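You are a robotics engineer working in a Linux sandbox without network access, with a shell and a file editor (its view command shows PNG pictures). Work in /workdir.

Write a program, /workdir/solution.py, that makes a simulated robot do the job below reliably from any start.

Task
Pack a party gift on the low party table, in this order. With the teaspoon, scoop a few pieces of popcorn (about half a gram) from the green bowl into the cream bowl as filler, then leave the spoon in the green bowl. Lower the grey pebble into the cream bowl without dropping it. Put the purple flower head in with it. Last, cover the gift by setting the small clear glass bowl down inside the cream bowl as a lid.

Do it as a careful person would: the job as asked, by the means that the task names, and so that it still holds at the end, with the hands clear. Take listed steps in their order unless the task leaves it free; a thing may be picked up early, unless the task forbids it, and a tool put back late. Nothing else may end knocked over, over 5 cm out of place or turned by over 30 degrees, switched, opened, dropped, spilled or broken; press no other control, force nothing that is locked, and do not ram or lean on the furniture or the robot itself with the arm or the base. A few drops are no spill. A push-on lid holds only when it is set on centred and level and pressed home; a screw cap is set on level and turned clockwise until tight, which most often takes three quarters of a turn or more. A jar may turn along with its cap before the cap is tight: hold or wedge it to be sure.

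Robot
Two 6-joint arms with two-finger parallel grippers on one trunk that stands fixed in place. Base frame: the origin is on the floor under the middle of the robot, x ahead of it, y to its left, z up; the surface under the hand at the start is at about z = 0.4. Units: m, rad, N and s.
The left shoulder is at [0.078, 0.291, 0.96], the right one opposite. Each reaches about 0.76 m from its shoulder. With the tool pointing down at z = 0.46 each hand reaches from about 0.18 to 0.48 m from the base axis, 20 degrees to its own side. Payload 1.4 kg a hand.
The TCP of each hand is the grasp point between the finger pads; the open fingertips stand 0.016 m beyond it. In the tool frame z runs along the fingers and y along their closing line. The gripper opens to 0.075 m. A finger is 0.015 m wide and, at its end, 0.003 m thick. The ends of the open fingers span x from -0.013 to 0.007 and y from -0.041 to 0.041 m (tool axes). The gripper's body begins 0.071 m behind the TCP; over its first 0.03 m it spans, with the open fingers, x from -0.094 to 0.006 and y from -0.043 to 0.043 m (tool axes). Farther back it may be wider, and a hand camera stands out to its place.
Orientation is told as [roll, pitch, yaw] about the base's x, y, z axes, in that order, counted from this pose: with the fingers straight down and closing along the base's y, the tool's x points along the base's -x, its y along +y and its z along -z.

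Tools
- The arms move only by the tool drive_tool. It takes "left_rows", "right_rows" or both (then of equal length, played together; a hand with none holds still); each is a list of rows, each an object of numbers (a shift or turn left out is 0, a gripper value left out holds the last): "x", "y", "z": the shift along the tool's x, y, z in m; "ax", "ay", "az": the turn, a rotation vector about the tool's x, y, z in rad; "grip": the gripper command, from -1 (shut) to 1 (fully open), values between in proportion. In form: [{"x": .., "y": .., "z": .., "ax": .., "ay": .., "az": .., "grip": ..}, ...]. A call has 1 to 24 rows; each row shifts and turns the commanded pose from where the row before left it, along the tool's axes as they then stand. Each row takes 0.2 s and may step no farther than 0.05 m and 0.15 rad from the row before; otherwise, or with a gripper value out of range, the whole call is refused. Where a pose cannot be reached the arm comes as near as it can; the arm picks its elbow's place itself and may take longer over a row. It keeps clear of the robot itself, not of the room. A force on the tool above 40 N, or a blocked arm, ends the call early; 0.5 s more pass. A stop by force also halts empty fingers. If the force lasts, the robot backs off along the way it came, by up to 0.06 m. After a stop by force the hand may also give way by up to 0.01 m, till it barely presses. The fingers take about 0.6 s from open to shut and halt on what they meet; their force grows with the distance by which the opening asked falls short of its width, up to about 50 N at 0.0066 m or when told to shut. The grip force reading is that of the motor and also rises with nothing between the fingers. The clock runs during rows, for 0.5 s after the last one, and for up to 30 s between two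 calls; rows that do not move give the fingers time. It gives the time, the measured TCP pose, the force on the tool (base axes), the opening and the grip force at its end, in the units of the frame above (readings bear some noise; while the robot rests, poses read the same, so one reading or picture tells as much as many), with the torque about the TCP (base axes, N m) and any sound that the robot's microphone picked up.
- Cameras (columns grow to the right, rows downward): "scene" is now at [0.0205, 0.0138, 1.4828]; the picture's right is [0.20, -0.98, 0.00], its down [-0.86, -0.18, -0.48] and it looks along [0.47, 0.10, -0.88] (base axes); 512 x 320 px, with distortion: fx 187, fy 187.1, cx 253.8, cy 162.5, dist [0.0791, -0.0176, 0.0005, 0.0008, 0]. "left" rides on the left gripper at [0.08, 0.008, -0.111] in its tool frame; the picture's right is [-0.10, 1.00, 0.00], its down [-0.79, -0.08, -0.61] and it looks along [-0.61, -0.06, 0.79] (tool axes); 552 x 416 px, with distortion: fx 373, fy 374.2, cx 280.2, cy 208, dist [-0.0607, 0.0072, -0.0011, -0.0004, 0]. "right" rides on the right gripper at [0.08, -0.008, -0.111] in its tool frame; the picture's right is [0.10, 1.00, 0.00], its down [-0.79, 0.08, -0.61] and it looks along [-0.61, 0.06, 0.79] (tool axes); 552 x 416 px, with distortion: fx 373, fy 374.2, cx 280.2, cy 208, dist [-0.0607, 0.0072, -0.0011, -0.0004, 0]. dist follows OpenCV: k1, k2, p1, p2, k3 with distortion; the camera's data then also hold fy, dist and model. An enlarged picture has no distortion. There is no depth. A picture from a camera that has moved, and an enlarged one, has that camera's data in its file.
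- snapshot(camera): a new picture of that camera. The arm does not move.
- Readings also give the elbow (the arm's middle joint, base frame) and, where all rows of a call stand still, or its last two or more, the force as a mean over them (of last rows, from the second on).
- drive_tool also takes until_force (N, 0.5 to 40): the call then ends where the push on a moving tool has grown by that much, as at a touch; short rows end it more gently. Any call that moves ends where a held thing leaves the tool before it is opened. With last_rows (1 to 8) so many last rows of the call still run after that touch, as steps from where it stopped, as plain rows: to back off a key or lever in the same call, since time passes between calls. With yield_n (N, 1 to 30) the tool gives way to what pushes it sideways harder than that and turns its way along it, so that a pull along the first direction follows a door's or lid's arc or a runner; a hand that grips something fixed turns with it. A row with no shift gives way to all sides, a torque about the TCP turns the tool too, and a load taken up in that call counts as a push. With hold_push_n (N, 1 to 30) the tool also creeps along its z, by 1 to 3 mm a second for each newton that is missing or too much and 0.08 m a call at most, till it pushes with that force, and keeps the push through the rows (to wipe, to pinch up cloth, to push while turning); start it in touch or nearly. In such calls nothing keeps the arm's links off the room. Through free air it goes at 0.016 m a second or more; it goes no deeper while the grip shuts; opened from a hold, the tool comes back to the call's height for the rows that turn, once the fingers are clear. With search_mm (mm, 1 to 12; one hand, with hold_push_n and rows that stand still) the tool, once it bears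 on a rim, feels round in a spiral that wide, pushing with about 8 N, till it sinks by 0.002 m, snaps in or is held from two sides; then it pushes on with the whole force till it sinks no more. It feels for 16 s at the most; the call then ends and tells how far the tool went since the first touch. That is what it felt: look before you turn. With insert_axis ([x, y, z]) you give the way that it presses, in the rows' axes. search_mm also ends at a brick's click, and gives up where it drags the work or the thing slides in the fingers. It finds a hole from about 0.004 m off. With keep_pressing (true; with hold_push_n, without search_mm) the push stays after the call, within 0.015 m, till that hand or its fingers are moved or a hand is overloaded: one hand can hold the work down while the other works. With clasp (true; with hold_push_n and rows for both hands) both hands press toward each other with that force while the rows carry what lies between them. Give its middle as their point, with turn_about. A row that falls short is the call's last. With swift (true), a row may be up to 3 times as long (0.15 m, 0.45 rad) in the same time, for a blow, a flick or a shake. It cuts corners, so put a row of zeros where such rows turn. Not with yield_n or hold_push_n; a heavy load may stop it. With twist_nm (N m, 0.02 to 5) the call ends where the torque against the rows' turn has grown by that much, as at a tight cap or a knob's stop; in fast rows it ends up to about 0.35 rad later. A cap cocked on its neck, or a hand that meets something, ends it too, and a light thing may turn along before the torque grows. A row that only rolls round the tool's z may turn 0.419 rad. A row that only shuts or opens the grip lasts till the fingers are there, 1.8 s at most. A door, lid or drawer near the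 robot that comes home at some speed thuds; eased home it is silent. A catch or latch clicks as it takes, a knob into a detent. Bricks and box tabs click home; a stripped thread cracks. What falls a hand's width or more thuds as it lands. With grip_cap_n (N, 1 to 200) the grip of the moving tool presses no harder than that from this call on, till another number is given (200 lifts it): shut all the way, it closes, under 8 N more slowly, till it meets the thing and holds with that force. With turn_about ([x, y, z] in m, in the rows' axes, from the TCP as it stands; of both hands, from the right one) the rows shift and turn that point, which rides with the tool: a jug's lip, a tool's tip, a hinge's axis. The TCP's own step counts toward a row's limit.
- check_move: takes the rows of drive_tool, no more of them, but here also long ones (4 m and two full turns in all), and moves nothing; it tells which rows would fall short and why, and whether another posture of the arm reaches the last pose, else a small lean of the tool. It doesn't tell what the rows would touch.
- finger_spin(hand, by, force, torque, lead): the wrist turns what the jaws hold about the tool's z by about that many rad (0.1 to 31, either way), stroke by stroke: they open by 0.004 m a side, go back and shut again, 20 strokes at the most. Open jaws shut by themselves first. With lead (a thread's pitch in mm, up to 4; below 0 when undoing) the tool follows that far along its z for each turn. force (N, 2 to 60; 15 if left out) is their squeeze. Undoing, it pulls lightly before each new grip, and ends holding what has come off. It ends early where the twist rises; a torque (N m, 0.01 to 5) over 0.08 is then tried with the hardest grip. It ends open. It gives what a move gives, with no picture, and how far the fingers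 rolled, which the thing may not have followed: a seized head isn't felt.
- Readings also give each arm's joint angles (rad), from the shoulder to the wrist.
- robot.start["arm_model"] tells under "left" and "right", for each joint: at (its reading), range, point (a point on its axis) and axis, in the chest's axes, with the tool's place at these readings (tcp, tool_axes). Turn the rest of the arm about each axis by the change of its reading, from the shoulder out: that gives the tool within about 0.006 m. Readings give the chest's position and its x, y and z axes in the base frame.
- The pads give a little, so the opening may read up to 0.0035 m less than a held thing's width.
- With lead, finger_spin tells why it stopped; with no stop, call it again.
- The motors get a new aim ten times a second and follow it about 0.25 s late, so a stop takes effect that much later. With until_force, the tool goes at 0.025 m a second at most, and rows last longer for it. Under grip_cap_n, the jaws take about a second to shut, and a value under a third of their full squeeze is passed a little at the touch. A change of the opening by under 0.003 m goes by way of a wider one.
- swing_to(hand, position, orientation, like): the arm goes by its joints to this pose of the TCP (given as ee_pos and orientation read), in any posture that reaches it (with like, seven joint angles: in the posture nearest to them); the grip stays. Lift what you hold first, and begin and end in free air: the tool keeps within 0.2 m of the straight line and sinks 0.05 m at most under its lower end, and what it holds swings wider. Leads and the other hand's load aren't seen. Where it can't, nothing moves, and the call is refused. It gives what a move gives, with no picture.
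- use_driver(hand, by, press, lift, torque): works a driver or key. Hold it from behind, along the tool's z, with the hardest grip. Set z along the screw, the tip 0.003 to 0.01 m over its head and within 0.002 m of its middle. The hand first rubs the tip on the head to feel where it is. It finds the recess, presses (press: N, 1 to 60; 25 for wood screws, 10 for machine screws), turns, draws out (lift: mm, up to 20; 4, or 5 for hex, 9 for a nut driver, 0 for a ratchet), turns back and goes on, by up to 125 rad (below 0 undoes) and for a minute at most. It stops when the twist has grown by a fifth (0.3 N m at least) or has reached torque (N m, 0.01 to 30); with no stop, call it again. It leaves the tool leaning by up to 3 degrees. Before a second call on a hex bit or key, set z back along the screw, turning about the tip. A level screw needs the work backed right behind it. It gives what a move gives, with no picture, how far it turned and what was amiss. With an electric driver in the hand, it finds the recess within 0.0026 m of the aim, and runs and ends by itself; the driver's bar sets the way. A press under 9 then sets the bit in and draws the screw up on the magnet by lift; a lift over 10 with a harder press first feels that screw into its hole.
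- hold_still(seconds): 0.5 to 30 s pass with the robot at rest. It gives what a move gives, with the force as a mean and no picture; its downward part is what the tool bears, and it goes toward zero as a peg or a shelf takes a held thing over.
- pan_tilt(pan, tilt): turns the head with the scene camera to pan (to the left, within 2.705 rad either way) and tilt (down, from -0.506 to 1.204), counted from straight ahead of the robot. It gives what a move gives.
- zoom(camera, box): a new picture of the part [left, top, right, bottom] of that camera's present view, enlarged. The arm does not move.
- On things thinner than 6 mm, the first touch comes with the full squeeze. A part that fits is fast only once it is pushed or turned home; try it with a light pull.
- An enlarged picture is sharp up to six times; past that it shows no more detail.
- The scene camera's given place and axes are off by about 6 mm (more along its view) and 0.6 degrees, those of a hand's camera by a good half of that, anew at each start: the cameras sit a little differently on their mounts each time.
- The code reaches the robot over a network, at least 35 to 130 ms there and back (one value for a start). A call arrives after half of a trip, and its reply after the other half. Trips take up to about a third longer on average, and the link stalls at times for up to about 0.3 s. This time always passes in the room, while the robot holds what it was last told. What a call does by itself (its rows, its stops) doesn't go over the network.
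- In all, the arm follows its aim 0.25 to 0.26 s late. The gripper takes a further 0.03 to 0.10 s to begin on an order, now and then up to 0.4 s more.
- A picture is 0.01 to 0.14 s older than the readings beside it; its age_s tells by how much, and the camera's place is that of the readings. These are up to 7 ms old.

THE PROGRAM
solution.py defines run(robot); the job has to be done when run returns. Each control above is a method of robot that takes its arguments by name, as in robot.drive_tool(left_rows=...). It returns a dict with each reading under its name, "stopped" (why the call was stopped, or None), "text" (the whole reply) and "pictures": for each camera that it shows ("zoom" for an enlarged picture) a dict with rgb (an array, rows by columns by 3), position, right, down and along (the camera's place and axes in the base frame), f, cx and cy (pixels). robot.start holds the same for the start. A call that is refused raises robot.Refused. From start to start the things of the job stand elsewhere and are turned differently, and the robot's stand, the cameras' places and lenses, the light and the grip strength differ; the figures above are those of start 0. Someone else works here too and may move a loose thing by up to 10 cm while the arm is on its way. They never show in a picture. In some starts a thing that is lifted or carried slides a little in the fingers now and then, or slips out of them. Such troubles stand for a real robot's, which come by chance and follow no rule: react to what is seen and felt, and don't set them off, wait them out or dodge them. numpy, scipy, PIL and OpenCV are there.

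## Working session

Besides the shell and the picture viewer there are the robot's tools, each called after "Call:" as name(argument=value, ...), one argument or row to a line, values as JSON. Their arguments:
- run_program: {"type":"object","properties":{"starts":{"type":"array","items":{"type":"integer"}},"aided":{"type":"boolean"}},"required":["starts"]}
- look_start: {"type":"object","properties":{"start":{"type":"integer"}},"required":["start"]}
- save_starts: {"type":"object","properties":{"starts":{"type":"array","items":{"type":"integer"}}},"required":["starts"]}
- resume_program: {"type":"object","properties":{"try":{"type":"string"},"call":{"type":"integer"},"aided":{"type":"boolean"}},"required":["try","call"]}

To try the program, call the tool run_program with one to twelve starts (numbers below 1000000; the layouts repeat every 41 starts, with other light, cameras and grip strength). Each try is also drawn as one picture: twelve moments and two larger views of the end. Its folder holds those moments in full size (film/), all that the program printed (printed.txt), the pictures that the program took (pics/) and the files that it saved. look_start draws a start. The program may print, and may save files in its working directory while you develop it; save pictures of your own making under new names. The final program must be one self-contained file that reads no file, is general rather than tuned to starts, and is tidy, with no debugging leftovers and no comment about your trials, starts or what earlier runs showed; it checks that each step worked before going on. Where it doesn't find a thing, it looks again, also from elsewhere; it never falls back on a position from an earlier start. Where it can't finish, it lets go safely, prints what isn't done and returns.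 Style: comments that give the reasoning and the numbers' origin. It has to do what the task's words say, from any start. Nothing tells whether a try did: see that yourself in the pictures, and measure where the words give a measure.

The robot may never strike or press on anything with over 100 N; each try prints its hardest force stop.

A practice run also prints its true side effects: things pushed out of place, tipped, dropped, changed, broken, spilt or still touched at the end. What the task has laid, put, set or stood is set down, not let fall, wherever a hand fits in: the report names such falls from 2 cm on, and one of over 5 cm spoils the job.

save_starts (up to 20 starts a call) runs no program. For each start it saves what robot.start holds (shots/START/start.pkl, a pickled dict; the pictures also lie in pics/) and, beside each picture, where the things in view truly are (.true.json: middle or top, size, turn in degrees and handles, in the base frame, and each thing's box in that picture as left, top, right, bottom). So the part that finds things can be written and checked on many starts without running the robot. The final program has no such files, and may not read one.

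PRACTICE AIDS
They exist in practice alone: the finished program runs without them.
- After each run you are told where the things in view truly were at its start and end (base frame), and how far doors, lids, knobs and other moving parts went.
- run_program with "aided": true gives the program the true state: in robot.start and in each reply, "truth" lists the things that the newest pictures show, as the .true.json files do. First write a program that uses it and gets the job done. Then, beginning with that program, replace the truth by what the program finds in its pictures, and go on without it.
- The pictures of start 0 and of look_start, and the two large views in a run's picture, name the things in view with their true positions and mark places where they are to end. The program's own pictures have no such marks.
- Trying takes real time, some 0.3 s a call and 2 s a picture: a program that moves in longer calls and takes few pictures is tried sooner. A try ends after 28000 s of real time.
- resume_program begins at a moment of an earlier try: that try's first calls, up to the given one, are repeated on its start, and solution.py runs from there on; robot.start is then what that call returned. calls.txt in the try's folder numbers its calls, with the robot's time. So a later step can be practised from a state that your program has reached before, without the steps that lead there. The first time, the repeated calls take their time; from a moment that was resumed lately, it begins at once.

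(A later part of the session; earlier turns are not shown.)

```bash
cd /workdir && for s in 0 7; do grep -E "PROBE|array|grip|reserve|ODD|lean" runs/007_start$s/log.txt | sed 's/  */ /g; s/array//' | cut -c1-120; done
```

```text
 2.8 ODD drive_tool None {"left joints allow a turn about the tool's z of": [2.094, -2.094]}
 4.7 ODD drive_tool None {"right joints allow a turn about the tool's z of": [2.094, -2.094]}
 5.9 ODD zoom None {'3.58 times; it has an f, cx and cy of its own': ''}
 5.9 ODD zoom None {'5.46 times; it has an f, cx and cy of its own': ''}
 5.9 ODD zoom None {'5.47 times; it has an f, cx and cy of its own': ''}
 10.0 ODD drive_tool None {"left joints allow a turn about the tool's z of": [2.094, -2.094]}
 11.9 ODD drive_tool None {"left joints allow a turn about the tool's z of": [1.396, -2.618]}
 15.1 ODD drive_tool None {"left joints allow a turn about the tool's z of": [2.443, -1.745]}
 17.9 ODD drive_tool None {"left joints allow a turn about the tool's z of": [1.92, -2.094]}
 17.9 lean 14.999999999999998
 23.1 ODD drive_tool None {"left joints allow a turn about the tool's z of": [1.92, -2.094]}
 23.1 l grip 0 cap 10 -> 0.0 0.1
 24.9 ODD drive_tool None {"left joints allow a turn about the tool's z of": [2.094, -2.094]}
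 25.7 ODD drive_tool None {"left joints allow a turn about the tool's z of": [1.92, -2.269]}
 26.4 ODD drive_tool None {"left joints allow a turn about the tool's z of": [2.094, -2.094]}
 27.2 ODD drive_tool None {"left joints allow a turn about the tool's z of": [2.094, -2.094]}
 28.1 ODD drive_tool None {"left joints allow a turn about the tool's z of": [2.094, -2.094]}
 29.0 ODD drive_tool None {"left joints allow a turn about the tool's z of": [2.094, -2.094]}
 29.7 ODD drive_tool None {"left joints allow a turn about the tool's z of": [2.094, -2.094]}
 30.5 ODD drive_tool None {"left joints allow a turn about the tool's z of": [2.094, -2.094]}
 31.2 ODD drive_tool None {"left joints allow a turn about the tool's z of": [2.094, -2.094]}
 32.0 ODD drive_tool None {"left joints allow a turn about the tool's z of": [2.094, -2.094]}
 32.8 ODD drive_tool None {"left joints allow a turn about the tool's z of": [2.094, -2.094]}
 33.5 ODD drive_tool None {"left joints allow a turn about the tool's z of": [2.094, -2.094]}
 34.3 ODD drive_tool None {"left joints allow a turn about the tool's z of": [2.094, -2.094]}
 35.2 ODD drive_tool None {"left joints allow a turn about the tool's z of": [2.094, -2.094]}
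 36.0 ODD drive_tool None {"left joints allow a turn about the tool's z of": [2.094, -2.094]}
 36.0 PROBE True -45.24962154581502 -1.956943888275235 -3.997628613533144
 37.0 ODD drive_tool None {"left joints allow a turn about the tool's z of": [2.094, -2.094]}
 37.0 (([463., 270., 406.]), -59.0, 0)
 38.0 ODD drive_tool None {"left joints allow a turn about the tool's z of": [1.92, -2.094]}
 38.8 ODD drive_tool None {"left joints allow a turn about the tool's z of": [1.92, -2.094]}
 39.6 ODD drive_tool None {"left joints allow a turn about the tool's z of": [1.92, -2.094]}
 40.4 ODD drive_tool None {"left joints allow a turn about the tool's z of": [1.92, -2.094]}
 41.4 ODD drive_tool None {"left joints allow a turn about the tool's z of": [1.92, -2.094]}
 42.1 ODD drive_tool None {"left joints allow a turn about the tool's z of": [1.92, -2.094]}
 42.9 ODD drive_tool None {"left joints allow a turn about the tool's z of": [1.92, -2.094]}
 43.6 ODD drive_tool None {"left joints allow a turn about the tool's z of": [1.92, -2.094]}
 44.4 ODD drive_tool None {"left joints allow a turn about the tool's z of": [1.92, -2.094]}
 45.1 ODD drive_tool None {"left joints allow a turn about the tool's z of": [1.92, -2.094]}
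 45.9 ODD drive_tool None {"left joints allow a turn about the tool's z of": [1.92, -2.094]}
 46.7 ODD drive_tool None {"left joints allow a turn about the tool's z of": [1.92, -2.094]}
 47.4 ODD drive_tool None {"left joints allow a turn about the tool's z of": [1.92, -2.094]}
 48.2 ODD drive_tool None {"left joints allow a turn about the tool's z of": [1.92, -2.094]}
 48.9 ODD drive_tool None {"left joints allow a turn about the tool's z of": [1.92, -2.094]}
 49.7 ODD drive_tool None {"left joints allow a turn about the tool's z of": [1.92, -2.094]}
 49.7 PROBE True -1.1894783764241836 0.769749130192477 7.602648921528454
 50.7 ODD drive_tool None {"left joints allow a turn about the tool's z of": [1.92, -2.094]}
 50.7 (([463., 270., 406.]), -59.0, 0)
 51.5 ODD drive_tool None {"left joints allow a turn about the tool's z of": [1.92, -2.094]}
 52.3 ODD drive_tool None {"left joints allow a turn about the tool's z of": [1.92, -2.269]}
 53.1 ODD drive_tool None {"left joints allow a turn about the tool's z of": [1.92, -2.094]}
 53.8 ODD drive_tool None {"left joints allow a turn about the tool's z of": [1.92, -2.094]}
 55.0 ODD drive_tool None {"left joints allow a turn about the tool's z of": [1.92, -2.094]}
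 55.9 ODD drive_tool None {"left joints allow a turn about the tool's z of": [1.92, -2.094]}
 56.6 ODD drive_tool None {"left joints allow a turn about the tool's z of": [1.92, -2.094]}
 57.4 ODD drive_tool None {"left joints allow a turn about the tool's z of": [1.92, -2.094]}
 58.1 ODD drive_tool None {"left joints allow a turn about the tool's z of": [1.92, -2.094]}
 58.9 ODD drive_tool None {"left joints allow a turn about the tool's z of": [1.92, -2.094]}
 59.6 ODD drive_tool None {"left joints allow a turn about the tool's z of": [1.92, -2.094]}
 60.4 ODD drive_tool None {"left joints allow a turn about the tool's z of": [1.92, -2.094]}
 61.1 ODD drive_tool None {"left joints allow a turn about the tool's z of": [1.92, -2.094]}
 61.9 ODD drive_tool None {"left joints allow a turn about the tool's z of": [1.92, -2.094]}
 61.9 PROBE True -12.629973991824226 -2.216916226570168 7.90876275296315
 62.9 ODD drive_tool None {"left joints allow a turn about the tool's z of": [1.92, -2.094]}
 62.9 (([464., 270., 406.]), -59.0, 0)
 63.8 ODD drive_tool None {"left joints allow a turn about the tool's z of": [2.094, -2.094]}
 64.5 ODD drive_tool None {"left joints allow a turn about the tool's z of": [1.92, -2.269]}
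 65.7 ODD drive_tool None {"left joints allow a turn about the tool's z of": [2.094, -2.094]}
 66.4 ODD drive_tool None {"left joints allow a turn about the tool's z of": [2.094, -2.094]}
 67.2 ODD drive_tool None {"left joints allow a turn about the tool's z of": [2.094, -2.094]}
 68.0 ODD drive_tool None {"left joints allow a turn about the tool's z of": [2.094, -2.094]}
 68.7 ODD drive_tool None {"left joints allow a turn about the tool's z of": [2.094, -2.094]}
 69.5 ODD drive_tool None {"left joints allow a turn about the tool's z of": [2.094, -2.094]}
 70.2 ODD drive_tool None {"left joints allow a turn about the tool's z of": [2.094, -2.094]}
 71.0 ODD drive_tool None {"left joints allow a turn about the tool's z of": [2.094, -2.094]}
 71.8 ODD drive_tool None {"left joints allow a turn about the tool's z of": [2.094, -2.094]}
 71.8 PROBE True -27.24942051108401 -0.7553136926173033 7.846936236263147
 72.7 ODD drive_tool None {"left joints allow a turn about the tool's z of": [1.92, -2.094]}
 72.7 (([464., 270., 406.]), -59.0, 0)
 73.6 ODD drive_tool None {"left joints allow a turn about the tool's z of": [1.92, -2.269]}
 74.3 ODD drive_tool None {"left joints allow a turn about the tool's z of": [1.92, -2.269]}
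 75.1 ODD drive_tool None {"left joints allow a turn about the tool's z of": [1.92, -2.094]}
 75.8 ODD drive_tool None {"left joints allow a turn about the tool's z of": [1.92, -2.094]}
 76.8 ODD drive_tool None {"left joints allow a turn about the tool's z of": [1.92, -2.094]}
 77.6 ODD drive_tool None {"left joints allow a turn about the tool's z of": [1.92, -2.094]}
 78.3 ODD drive_tool None {"left joints allow a turn about the tool's z of": [1.92, -2.094]}
 79.1 ODD drive_tool None {"left joints allow a turn about the tool's z of": [1.92, -2.269]}
 79.8 ODD drive_tool None {"left joints allow a turn about the tool's z of": [1.92, -2.269]}
 80.6 ODD drive_tool None {"left joints allow a turn about the tool's z of": [1.92, -2.094]}
 81.3 ODD drive_tool None {"left joints allow a turn about the tool's z of": [1.92, -2.094]}
 82.1 ODD drive_tool None {"left joints allow a turn about the tool's z of": [1.92, -2.269]}
 82.9 ODD drive_tool None {"left joints allow a turn about the tool's z of": [1.92, -2.269]}
 83.6 ODD drive_tool None {"left joints allow a turn about the tool's z of": [1.92, -2.269]}
 84.4 ODD drive_tool None {"left joints allow a turn about the tool's z of": [1.92, -2.269]}
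 85.2 ODD drive_tool None {"left joints allow a turn about the tool's z of": [1.92, -2.269]}
 85.2 PROBE True -14.729659954744907 0.09222245102628607 7.878950470579071
 87.3 ODD drive_tool None {"left joints allow a turn about the tool's z of": [1.92, -2.269]}
 88.3 ODD drive_tool None {"left joints allow a turn about the tool's z of": [1.92, -2.269]}
 88.3 (([450., 271., 406.]), -59.0, 0)
 89.5 ODD drive_tool None {"left joints allow a turn about the tool's z of": [1.92, -2.269]}
 89.5 l grip 75 cap 200 -> 74.5 0.1
 89.5 (([450., 271., 406.]), -59.0, 0)
 90.6 ODD drive_tool None {"left joints allow a turn about the tool's z of": [2.094, -2.094]}
 92.0 ODD drive_tool None {"left joints allow a turn about the tool's z of": [1.92, -2.269]}
 92.8 ODD drive_tool None {"left joints allow a turn about the tool's z of": [1.92, -2.094]}
 93.7 ODD drive_tool None {"left joints allow a turn about the tool's z of": [1.92, -2.269]}
 94.5 ODD drive_tool None {"left joints allow a turn about the tool's z of": [1.92, -2.094]}
 97.8 ODD drive_tool None {"left joints allow a turn about the tool's z of": [1.92, -2.094]}
 97.8 l grip 0 cap 4 -> 45.5 5.6
 97.8 (([450., 270., 406.]), -60.0, 0)
 98.9 ODD drive_tool None {"left joints allow a turn about the tool's z of": [1.92, -2.094]}
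 98.9 (([451., 269., 435.]), -60.0, 0)
 100.4 ODD drive_tool None {"left joints allow a turn about the tool's z of": [1.92, -2.269]}
 101.3 ODD drive_tool None {"left joints allow a turn about the tool's z of": [1.92, -2.269]}
 101.3 l grip 75 cap 200 -> 75.1 0.0
 102.3 ODD drive_tool None {"left joints allow a turn about the tool's z of": [1.92, -2.094]}
 102.3 (([451., 268., 406.]), -60.0, 0)
 104.3 ODD drive_tool None {"left joints allow a turn about the tool's z of": [1.92, -2.094]}
 106.1 ODD drive_tool None {"left joints allow a turn about the tool's z of": [1.92, -2.094]}
 107.2 ODD drive_tool None {"left joints allow a turn about the tool's z of": [1.92, -2.094]}
 107.2 l grip 56 cap 200 -> 56.0 0.0
 109.8 ODD drive_tool None {"left joints allow a turn about the tool's z of": [2.443, -1.745]}
 112.1 ODD drive_tool None {"left joints allow a turn about the tool's z of": [2.443, -1.745]}
 112.8 ODD drive_tool None {"left joints allow a turn about the tool's z of": [2.269, -1.745]}
 113.6 ODD drive_tool None {"left joints allow a turn about the tool's z of": [2.443, -1.745]}
 114.3 ODD drive_tool None {"left joints allow a turn about the tool's z of": [2.443, -1.745]}
 116.3 ODD drive_tool None {"left joints allow a turn about the tool's z of": [2.443, -1.745]}
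 116.3 l grip 0 cap 15 -> 38.6 12.4
 116.3 (([492., 139., 417.]), -180.0, 0)
 117.8 ODD drive_tool None {"left joints allow a turn about the tool's z of": [2.443, -1.745]}
 117.8 (([489., 141., 495.]), -180.0, 0)
 117.8 reserve 0.1122459959987121
 120.0 ODD drive_tool None {"left joints allow a turn about the tool's z of": [1.92, -2.094]}
 121.7 ODD drive_tool None {"left joints allow a turn about the tool's z of": [1.92, -2.094]}
 122.5 ODD drive_tool None {"left joints allow a turn about the tool's z of": [1.92, -2.094]}
 123.2 ODD drive_tool None {"left joints allow a turn about the tool's z of": [1.92, -2.094]}
 124.0 ODD drive_tool None {"left joints allow a turn about the tool's z of": [1.92, -2.094]}
 125.2 ODD drive_tool None {"left joints allow a turn about the tool's z of": [1.92, -2.094]}
 125.9 ODD drive_tool None {"left joints allow a turn about the tool's z of": [1.92, -2.094]}
 126.7 ODD drive_tool None {"left joints allow a turn about the tool's z of": [1.92, -2.094]}
 127.4 ODD drive_tool None {"left joints allow a turn about the tool's z of": [1.92, -2.094]}
 128.2 ODD drive_tool None {"left joints allow a turn about the tool's z of": [1.92, -2.094]}
 128.9 ODD drive_tool None {"left joints allow a turn about the tool's z of": [1.92, -2.094]}
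 129.7 ODD drive_tool None {"left joints allow a turn about the tool's z of": [1.92, -2.094]}
 130.4 ODD drive_tool None {"left joints allow a turn about the tool's z of": [1.92, -2.094]}
 131.2 ODD drive_tool None {"left joints allow a turn about the tool's z of": [1.92, -2.094]}
 131.9 ODD drive_tool None {"left joints allow a turn about the tool's z of": [1.92, -2.094]}
 132.7 ODD drive_tool None {"left joints allow a turn about the tool's z of": [1.92, -2.094]}
 133.5 ODD drive_tool None {"left joints allow a turn about the tool's z of": [1.92, -2.094]}
 134.4 ODD drive_tool None {"left joints allow a turn about the tool's z of": [1.92, -2.094]}
 134.4 l grip 55 cap 200 -> 54.5 0.0
 135.6 ODD drive_tool None {"left joints allow a turn about the tool's z of": [1.92, -2.094]}
 135.6 (([448., -18., 415.]), 140.0, 0)
 136.7 ODD drive_tool None {"left joints allow a turn about the tool's z of": [1.92, -2.094]}
 136.7 l grip 75 cap 200 -> 74.5 0.0
 138.6 ODD drive_tool None {"left joints allow a turn about the tool's z of": [1.92, -2.269]}
 140.1 ODD drive_tool None {"left joints allow a turn about the tool's z of": [1.92, -2.094]}
 141.2 ODD drive_tool None {"left joints allow a turn about the tool's z of": [1.92, -2.094]}
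 141.2 l grip 28 cap 200 -> 27.8 0.2
 141.2 reserve 0.2783040926846376
 144.7 ODD drive_tool None {"left joints allow a turn about the tool's z of": [0.524, -3.665]}
 146.8 ODD drive_tool None {"left joints allow a turn about the tool's z of": [0.349, -3.665]}
 147.6 ODD drive_tool None {"left joints allow a turn about the tool's z of": [0.349, -3.665]}
 149.1 ODD drive_tool None {"left joints allow a turn about the tool's z of": [0.349, -3.665]}
 149.1 l grip 0 cap 25 -> 2.9 50.0
 149.1 (([489., 138., 423.]), 178.0, 5)
 151.2 ODD drive_tool None {"left joints allow a turn about the tool's z of": [0.349, -3.665]}
 151.2 (([477., 144., 494.]), 178.0, 3)
 151.2 reserve 0.4141856394843111
 153.5 ODD drive_tool None {"left joints allow a turn about the tool's z of": [0.349, -3.665]}
 153.5 ODD zoom None {'6.02 times; it has an f, cx and cy of its own': ''}
 153.5 (([442., -17., 501.]), 158.0, 4)
 155.1 ODD drive_tool None {"left joints allow a turn about the tool's z of": [0.349, -3.665]}
 155.9 ODD drive_tool None {"left joints allow a turn about the tool's z of": [0.349, -3.665]}
 156.7 ODD drive_tool None {"left joints allow a turn about the tool's z of": [0.349, -3.665]}
 157.4 ODD drive_tool None {"left joints allow a turn about the tool's z of": [0.349, -3.665]}
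 158.6 ODD drive_tool None {"left joints allow a turn about the tool's z of": [0.349, -3.665]}
 159.3 ODD drive_tool None {"left joints allow a turn about the tool's z of": [0.349, -3.665]}
 160.1 ODD drive_tool None {"left joints allow a turn about the tool's z of": [0.349, -3.665]}
< truncated lines 181-227 >
...ive_tool None {"left joints allow a turn about the tool's z of": [2.094, -2.094]}
 39.2 ODD drive_tool None {"left joints allow a turn about the tool's z of": [2.094, -2.094]}
 40.0 ODD drive_tool None {"left joints allow a turn about the tool's z of": [2.094, -2.094]}
 41.1 ODD drive_tool None {"left joints allow a turn about the tool's z of": [2.094, -2.094]}
 41.9 ODD drive_tool None {"left joints allow a turn about the tool's z of": [2.094, -2.094]}
 42.7 ODD drive_tool None {"left joints allow a turn about the tool's z of": [2.094, -2.094]}
 43.5 ODD drive_tool None {"left joints allow a turn about the tool's z of": [2.094, -2.094]}
 44.3 ODD drive_tool None {"left joints allow a turn about the tool's z of": [2.094, -2.094]}
 45.2 ODD drive_tool None {"left joints allow a turn about the tool's z of": [2.094, -2.094]}
 46.0 ODD drive_tool None {"left joints allow a turn about the tool's z of": [2.094, -2.094]}
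 46.8 ODD drive_tool None {"left joints allow a turn about the tool's z of": [2.094, -2.094]}
 47.6 ODD drive_tool None {"left joints allow a turn about the tool's z of": [2.094, -2.094]}
 48.5 ODD drive_tool None {"left joints allow a turn about the tool's z of": [2.094, -2.094]}
 49.3 ODD drive_tool None {"left joints allow a turn about the tool's z of": [2.094, -2.094]}
 50.1 ODD drive_tool None {"left joints allow a turn about the tool's z of": [2.094, -2.094]}
 50.9 ODD drive_tool None {"left joints allow a turn about the tool's z of": [2.094, -2.094]}
 51.8 ODD drive_tool None {"left joints allow a turn about the tool's z of": [2.094, -2.094]}
 52.6 ODD drive_tool None {"left joints allow a turn about the tool's z of": [2.094, -2.094]}
 52.6 PROBE True -1.236001235752143 -0.30307314372775895 1.9061902993350865
 53.6 ODD drive_tool None {"left joints allow a turn about the tool's z of": [2.094, -2.094]}
 53.6 (([457., 326., 406.]), -167.0, 0)
 54.6 ODD drive_tool None {"left joints allow a turn about the tool's z of": [2.094, -2.094]}
 55.4 ODD drive_tool None {"left joints allow a turn about the tool's z of": [2.094, -2.094]}
 56.3 ODD drive_tool None {"left joints allow a turn about the tool's z of": [2.094, -2.094]}
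 57.1 ODD drive_tool None {"left joints allow a turn about the tool's z of": [2.094, -2.094]}
 58.1 ODD drive_tool None {"left joints allow a turn about the tool's z of": [2.094, -2.094]}
 59.0 ODD drive_tool None {"left joints allow a turn about the tool's z of": [2.094, -2.094]}
 59.8 ODD drive_tool None {"left joints allow a turn about the tool's z of": [2.094, -2.094]}
 60.6 ODD drive_tool None {"left joints allow a turn about the tool's z of": [2.094, -2.094]}
 61.5 ODD drive_tool None {"left joints allow a turn about the tool's z of": [2.094, -2.094]}
 62.3 ODD drive_tool None {"left joints allow a turn about the tool's z of": [2.094, -2.094]}
 63.1 ODD drive_tool None {"left joints allow a turn about the tool's z of": [2.094, -2.094]}
 63.9 ODD drive_tool None {"left joints allow a turn about the tool's z of": [2.094, -2.094]}
 64.7 ODD drive_tool None {"left joints allow a turn about the tool's z of": [2.094, -2.094]}
 65.5 ODD drive_tool None {"left joints allow a turn about the tool's z of": [2.094, -2.094]}
 66.4 ODD drive_tool None {"left joints allow a turn about the tool's z of": [2.094, -2.094]}
 67.2 ODD drive_tool None {"left joints allow a turn about the tool's z of": [2.094, -2.094]}
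 68.0 ODD drive_tool None {"left joints allow a turn about the tool's z of": [2.094, -2.094]}
 68.0 PROBE True -13.396170208791562 2.430160682514907 2.4838827549030773
 69.0 ODD drive_tool None {"left joints allow a turn about the tool's z of": [2.094, -2.094]}
 69.0 (([457., 326., 406.]), -167.0, 0)
 70.0 ODD drive_tool None {"left joints allow a turn about the tool's z of": [2.094, -2.094]}
 70.9 ODD drive_tool None {"left joints allow a turn about the tool's z of": [2.094, -2.094]}
 71.7 ODD drive_tool None {"left joints allow a turn about the tool's z of": [2.094, -2.094]}
 72.5 ODD drive_tool None {"left joints allow a turn about the tool's z of": [2.094, -2.094]}
 73.7 ODD drive_tool None {"left joints allow a turn about the tool's z of": [2.094, -2.094]}
 74.6 ODD drive_tool None {"left joints allow a turn about the tool's z of": [2.094, -2.094]}
 75.4 ODD drive_tool None {"left joints allow a turn about the tool's z of": [2.094, -2.094]}
 76.2 ODD drive_tool None {"left joints allow a turn about the tool's z of": [2.094, -2.094]}
 77.0 ODD drive_tool None {"left joints allow a turn about the tool's z of": [2.094, -2.094]}
 78.0 ODD drive_tool None {"left joints allow a turn about the tool's z of": [2.094, -2.094]}
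 78.8 ODD drive_tool None {"left joints allow a turn about the tool's z of": [2.094, -2.094]}
 79.7 ODD drive_tool None {"left joints allow a turn about the tool's z of": [2.094, -2.094]}
 80.5 ODD drive_tool None {"left joints allow a turn about the tool's z of": [2.094, -2.094]}
 81.3 ODD drive_tool None {"left joints allow a turn about the tool's z of": [2.094, -2.094]}
 82.1 ODD drive_tool None {"left joints allow a turn about the tool's z of": [2.094, -2.094]}
 83.0 ODD drive_tool None {"left joints allow a turn about the tool's z of": [2.094, -2.094]}
 83.8 ODD drive_tool None {"left joints allow a turn about the tool's z of": [2.094, -2.094]}
 84.7 ODD drive_tool None {"left joints allow a turn about the tool's z of": [2.094, -2.094]}
 84.7 PROBE True -26.711738156949007 -1.5936861506029365 1.97674463569808
 85.7 ODD drive_tool None {"left joints allow a turn about the tool's z of": [2.094, -2.094]}
 85.7 (([457., 326., 406.]), -167.0, 0)
 86.7 ODD drive_tool None {"left joints allow a turn about the tool's z of": [2.094, -2.094]}
 87.5 ODD drive_tool None {"left joints allow a turn about the tool's z of": [2.094, -2.094]}
 88.3 ODD drive_tool None {"left joints allow a turn about the tool's z of": [2.094, -2.094]}
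 89.1 ODD drive_tool None {"left joints allow a turn about the tool's z of": [2.094, -2.094]}
 90.1 ODD drive_tool None {"left joints allow a turn about the tool's z of": [2.094, -2.094]}
 91.0 ODD drive_tool None {"left joints allow a turn about the tool's z of": [2.094, -2.094]}
 91.8 ODD drive_tool None {"left joints allow a turn about the tool's z of": [2.094, -2.094]}
 92.6 ODD drive_tool None {"left joints allow a turn about the tool's z of": [2.094, -2.094]}
 93.4 ODD drive_tool None {"left joints allow a turn about the tool's z of": [2.094, -2.094]}
 94.2 ODD drive_tool None {"left joints allow a turn about the tool's z of": [2.094, -2.094]}
 95.1 ODD drive_tool None {"left joints allow a turn about the tool's z of": [2.094, -2.094]}
 95.9 ODD drive_tool None {"left joints allow a turn about the tool's z of": [2.094, -2.094]}
 96.7 ODD drive_tool None {"left joints allow a turn about the tool's z of": [2.094, -2.094]}
 97.5 ODD drive_tool None {"left joints allow a turn about the tool's z of": [2.094, -2.094]}
 98.3 ODD drive_tool None {"left joints allow a turn about the tool's z of": [2.094, -2.094]}
 99.2 ODD drive_tool None {"left joints allow a turn about the tool's z of": [2.094, -2.094]}
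 100.0 ODD drive_tool None {"left joints allow a turn about the tool's z of": [2.094, -2.094]}
 100.8 ODD drive_tool None {"left joints allow a turn about the tool's z of": [2.094, -2.094]}
 100.8 PROBE True -13.997384972597901 -3.4110203470174345 1.8775673173140883
 103.0 ODD drive_tool None {"left joints allow a turn about the tool's z of": [2.094, -2.094]}
 104.1 ODD drive_tool None {"left joints allow a turn about the tool's z of": [2.094, -2.094]}
 104.1 (([448., 325., 406.]), -168.0, 0)
 105.5 ODD drive_tool None {"left joints allow a turn about the tool's z of": [2.094, -2.094]}
 105.5 l grip 75 cap 200 -> 74.5 0.1
 105.5 (([448., 325., 406.]), -168.0, 0)
 106.8 ODD drive_tool None {"left joints allow a turn about the tool's z of": [2.094, -2.094]}
 108.2 ODD drive_tool None {"left joints allow a turn about the tool's z of": [2.094, -2.094]}
 109.1 ODD drive_tool None {"left joints allow a turn about the tool's z of": [2.094, -2.094]}
 109.9 ODD drive_tool None {"left joints allow a turn about the tool's z of": [2.094, -2.094]}
 110.7 ODD drive_tool None {"left joints allow a turn about the tool's z of": [2.094, -2.094]}
 116.1 ODD drive_tool None {"left joints allow a turn about the tool's z of": [2.094, -2.094]}
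 116.1 l grip 0 cap 4 -> 0.0 18.2
 116.1 (([448., 325., 406.]), -168.0, 0)
 117.3 ODD drive_tool None {"left joints allow a turn about the tool's z of": [2.094, -2.094]}
 117.3 (([448., 325., 406.]), -168.0, 0)
 118.9 ODD drive_tool None {"left joints allow a turn about the tool's z of": [2.094, -2.094]}
 120.2 ODD drive_tool None {"left joints allow a turn about the tool's z of": [2.094, -2.094]}
 120.2 l grip 75 cap 200 -> 74.5 0.0
 121.2 ODD drive_tool None {"left joints allow a turn about the tool's z of": [2.094, -2.094]}
 121.2 (([448., 325., 406.]), -168.0, 0)
 123.4 ODD drive_tool None {"left joints allow a turn about the tool's z of": [2.094, -2.094]}
 125.3 ODD drive_tool None {"left joints allow a turn about the tool's z of": [2.094, -2.094]}
 126.5 ODD drive_tool None {"left joints allow a turn about the tool's z of": [2.094, -2.094]}
 126.5 l grip 56 cap 200 -> 56.5 0.1
 129.1 ODD drive_tool None {"left joints allow a turn about the tool's z of": [2.443, -1.745]}
 131.3 ODD drive_tool None {"left joints allow a turn about the tool's z of": [2.443, -1.745]}
 132.2 ODD drive_tool None {"left joints allow a turn about the tool's z of": [2.443, -1.745]}
 133.0 ODD drive_tool None {"left joints allow a turn about the tool's z of": [2.269, -1.745]}
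 135.0 ODD drive_tool None {"left joints allow a turn about the tool's z of": [2.269, -1.745]}
 135.0 l grip 0 cap 15 -> 36.7 15.5
 135.0 (([491., 189., 417.]), -180.0, 0)
 136.7 ODD drive_tool None {"left joints allow a turn about the tool's z of": [2.269, -1.745]}
 136.7 (([485., 189., 495.]), 180.0, 1)
 136.7 reserve 0.31776343807889673
 139.1 ODD drive_tool None {"left joints allow a turn about the tool's z of": [2.094, -2.094]}
 141.1 ODD drive_tool None {"left joints allow a turn about the tool's z of": [2.094, -2.094]}
 141.9 ODD drive_tool None {"left joints allow a turn about the tool's z of": [2.094, -2.094]}
 142.7 ODD drive_tool None {"left joints allow a turn about the tool's z of": [2.094, -2.094]}
 143.6 ODD drive_tool None {"left joints allow a turn about the tool's z of": [2.094, -2.094]}
 144.6 ODD drive_tool None {"left joints allow a turn about the tool's z of": [2.094, -2.094]}
 145.4 ODD drive_tool None {"left joints allow a turn about the tool's z of": [2.094, -2.094]}
 146.2 ODD drive_tool None {"left joints allow a turn about the tool's z of": [2.094, -2.094]}
 147.0 ODD drive_tool None {"left joints allow a turn about the tool's z of": [2.094, -2.094]}
 147.9 ODD drive_tool None {"left joints allow a turn about the tool's z of": [2.094, -2.094]}
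 148.7 ODD drive_tool None {"left joints allow a turn about the tool's z of": [2.094, -2.094]}
 149.5 ODD drive_tool None {"left joints allow a turn about the tool's z of": [2.094, -2.094]}
 150.3 ODD drive_tool None {"left joints allow a turn about the tool's z of": [2.094, -2.094]}
 151.2 ODD drive_tool None {"left joints allow a turn about the tool's z of": [2.094, -2.094]}
 152.0 ODD drive_tool None {"left joints allow a turn about the tool's z of": [2.094, -2.094]}
 152.9 ODD drive_tool None {"left joints allow a turn about the tool's z of": [2.094, -2.094]}
 153.9 ODD drive_tool None {"left joints allow a turn about the tool's z of": [2.094, -2.094]}
 153.9 l grip 55 cap 200 -> 54.6 0.0
 155.2 ODD drive_tool None {"left joints allow a turn about the tool's z of": [2.094, -2.094]}
 155.2 (([367., 32., 415.]), 138.0, 0)
 156.3 ODD drive_tool None {"left joints allow a turn about the tool's z of": [2.094, -2.094]}
 156.3 l grip 75 cap 200 -> 74.5 0.1
 158.8 ODD drive_tool None {"left joints allow a turn about the tool's z of": [2.094, -2.094]}
 160.6 ODD drive_tool None {"left joints allow a turn about the tool's z of": [2.094, -2.094]}
 162.0 ODD drive_tool None {"left joints allow a turn about the tool's z of": [2.094, -2.094]}
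 162.0 l grip 28 cap 200 -> 28.1 0.0
 162.0 reserve 0.26868460887939505
 166.2 ODD drive_tool None {"left joints allow a turn about the tool's z of": [0.524, -3.665]}
 168.4 ODD drive_tool None {"left joints allow a turn about the tool's z of": [0.524, -3.665]}
 169.2 ODD drive_tool None {"left joints allow a turn about the tool's z of": [0.524, -3.665]}
 170.0 ODD drive_tool None {"left joints allow a turn about the tool's z of": [0.524, -3.665]}
 170.9 ODD drive_tool None {"left joints allow a turn about the tool's z of": [0.524, -3.665]}
 172.7 ODD drive_tool None {"left joints allow a turn about the tool's z of": [0.524, -3.665]}
 172.7 l grip 0 cap 25 -> 2.9 55.4
 172.7 (([490., 193., 423.]), -178.0, 6)
 174.9 ODD drive_tool None {"left joints allow a turn about the tool's z of": [0.524, -3.665]}
 174.9 (([482., 196., 495.]), -178.0, 4)
 174.9 reserve 0.11778193357030886
 177.5 ODD drive_tool None {"left joints allow a turn about the tool's z of": [0.524, -3.665]}
 177.5 ODD zoom None {'5.95 times; it has an f, cx and cy of its own': ''}
 177.5 (([364., 41., 497.]), 155.0, 5)
 179.3 ODD drive_tool None {"left joints allow a turn about the tool's z of": [0.524, -3.665]}
 180.1 ODD drive_tool None {"left joints allow a turn about the tool's z of": [0.524, -3.665]}
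 181.4 ODD drive_tool None {"left joints allow a turn about the tool's z of": [0.524, -3.665]}
 182.2 ODD drive_tool None {"left joints allow a turn about the tool's z of": [0.524, -3.665]}
 183.0 ODD drive_tool None {"left joints allow a turn about the tool's z of": [0.524, -3.665]}
 183.8 ODD drive_tool None {"left joints allow a turn about the tool's z of": [0.524, -3.665]}
 184.6 ODD drive_tool None {"left joints allow a turn about the tool's z of": [0.524, -3.665]}
 185.4 ODD drive_tool None {"left joints allow a turn about the tool's z of": [0.524, -3.665]}
 186.2 ODD drive_tool None {"left joints allow a turn about the tool's z of": [0.524, -3.665]}
 187.1 ODD drive_tool None {"left joints allow a turn about the tool's z of": [0.524, -3.665]}
 187.1 ODD zoom None {'5.95 times; it has an f, cx and cy of its own': ''}
 187.1 (([370., 34., 452.]), 155.0, 6)
 188.3 ODD drive_tool None {"left joints allow a turn about the tool's z of": [0.524, -3.665]}
 188.3 l grip 12 cap 200 -> 12.2 0.0
 190.3 ODD drive_tool None {"left joints allow a turn about the tool's z of": [0.524, -3.665]}
 191.5 ODD drive_tool None {"left joints allow a turn about the tool's z of": [0.524, -3.665]}
 191.5 l grip 75 cap 200 -> 74.8 0.1
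 194.7 ODD drive_tool None {"left joints allow a turn about the tool's z of": [2.094, -2.094]}
 198.6 ODD drive_tool None {"left joints allow a turn about the tool's z of": [2.094, -2.094]}
 198.6 ODD zoom None {'5.95 times; it has an f, cx and cy of its own': ''}
```

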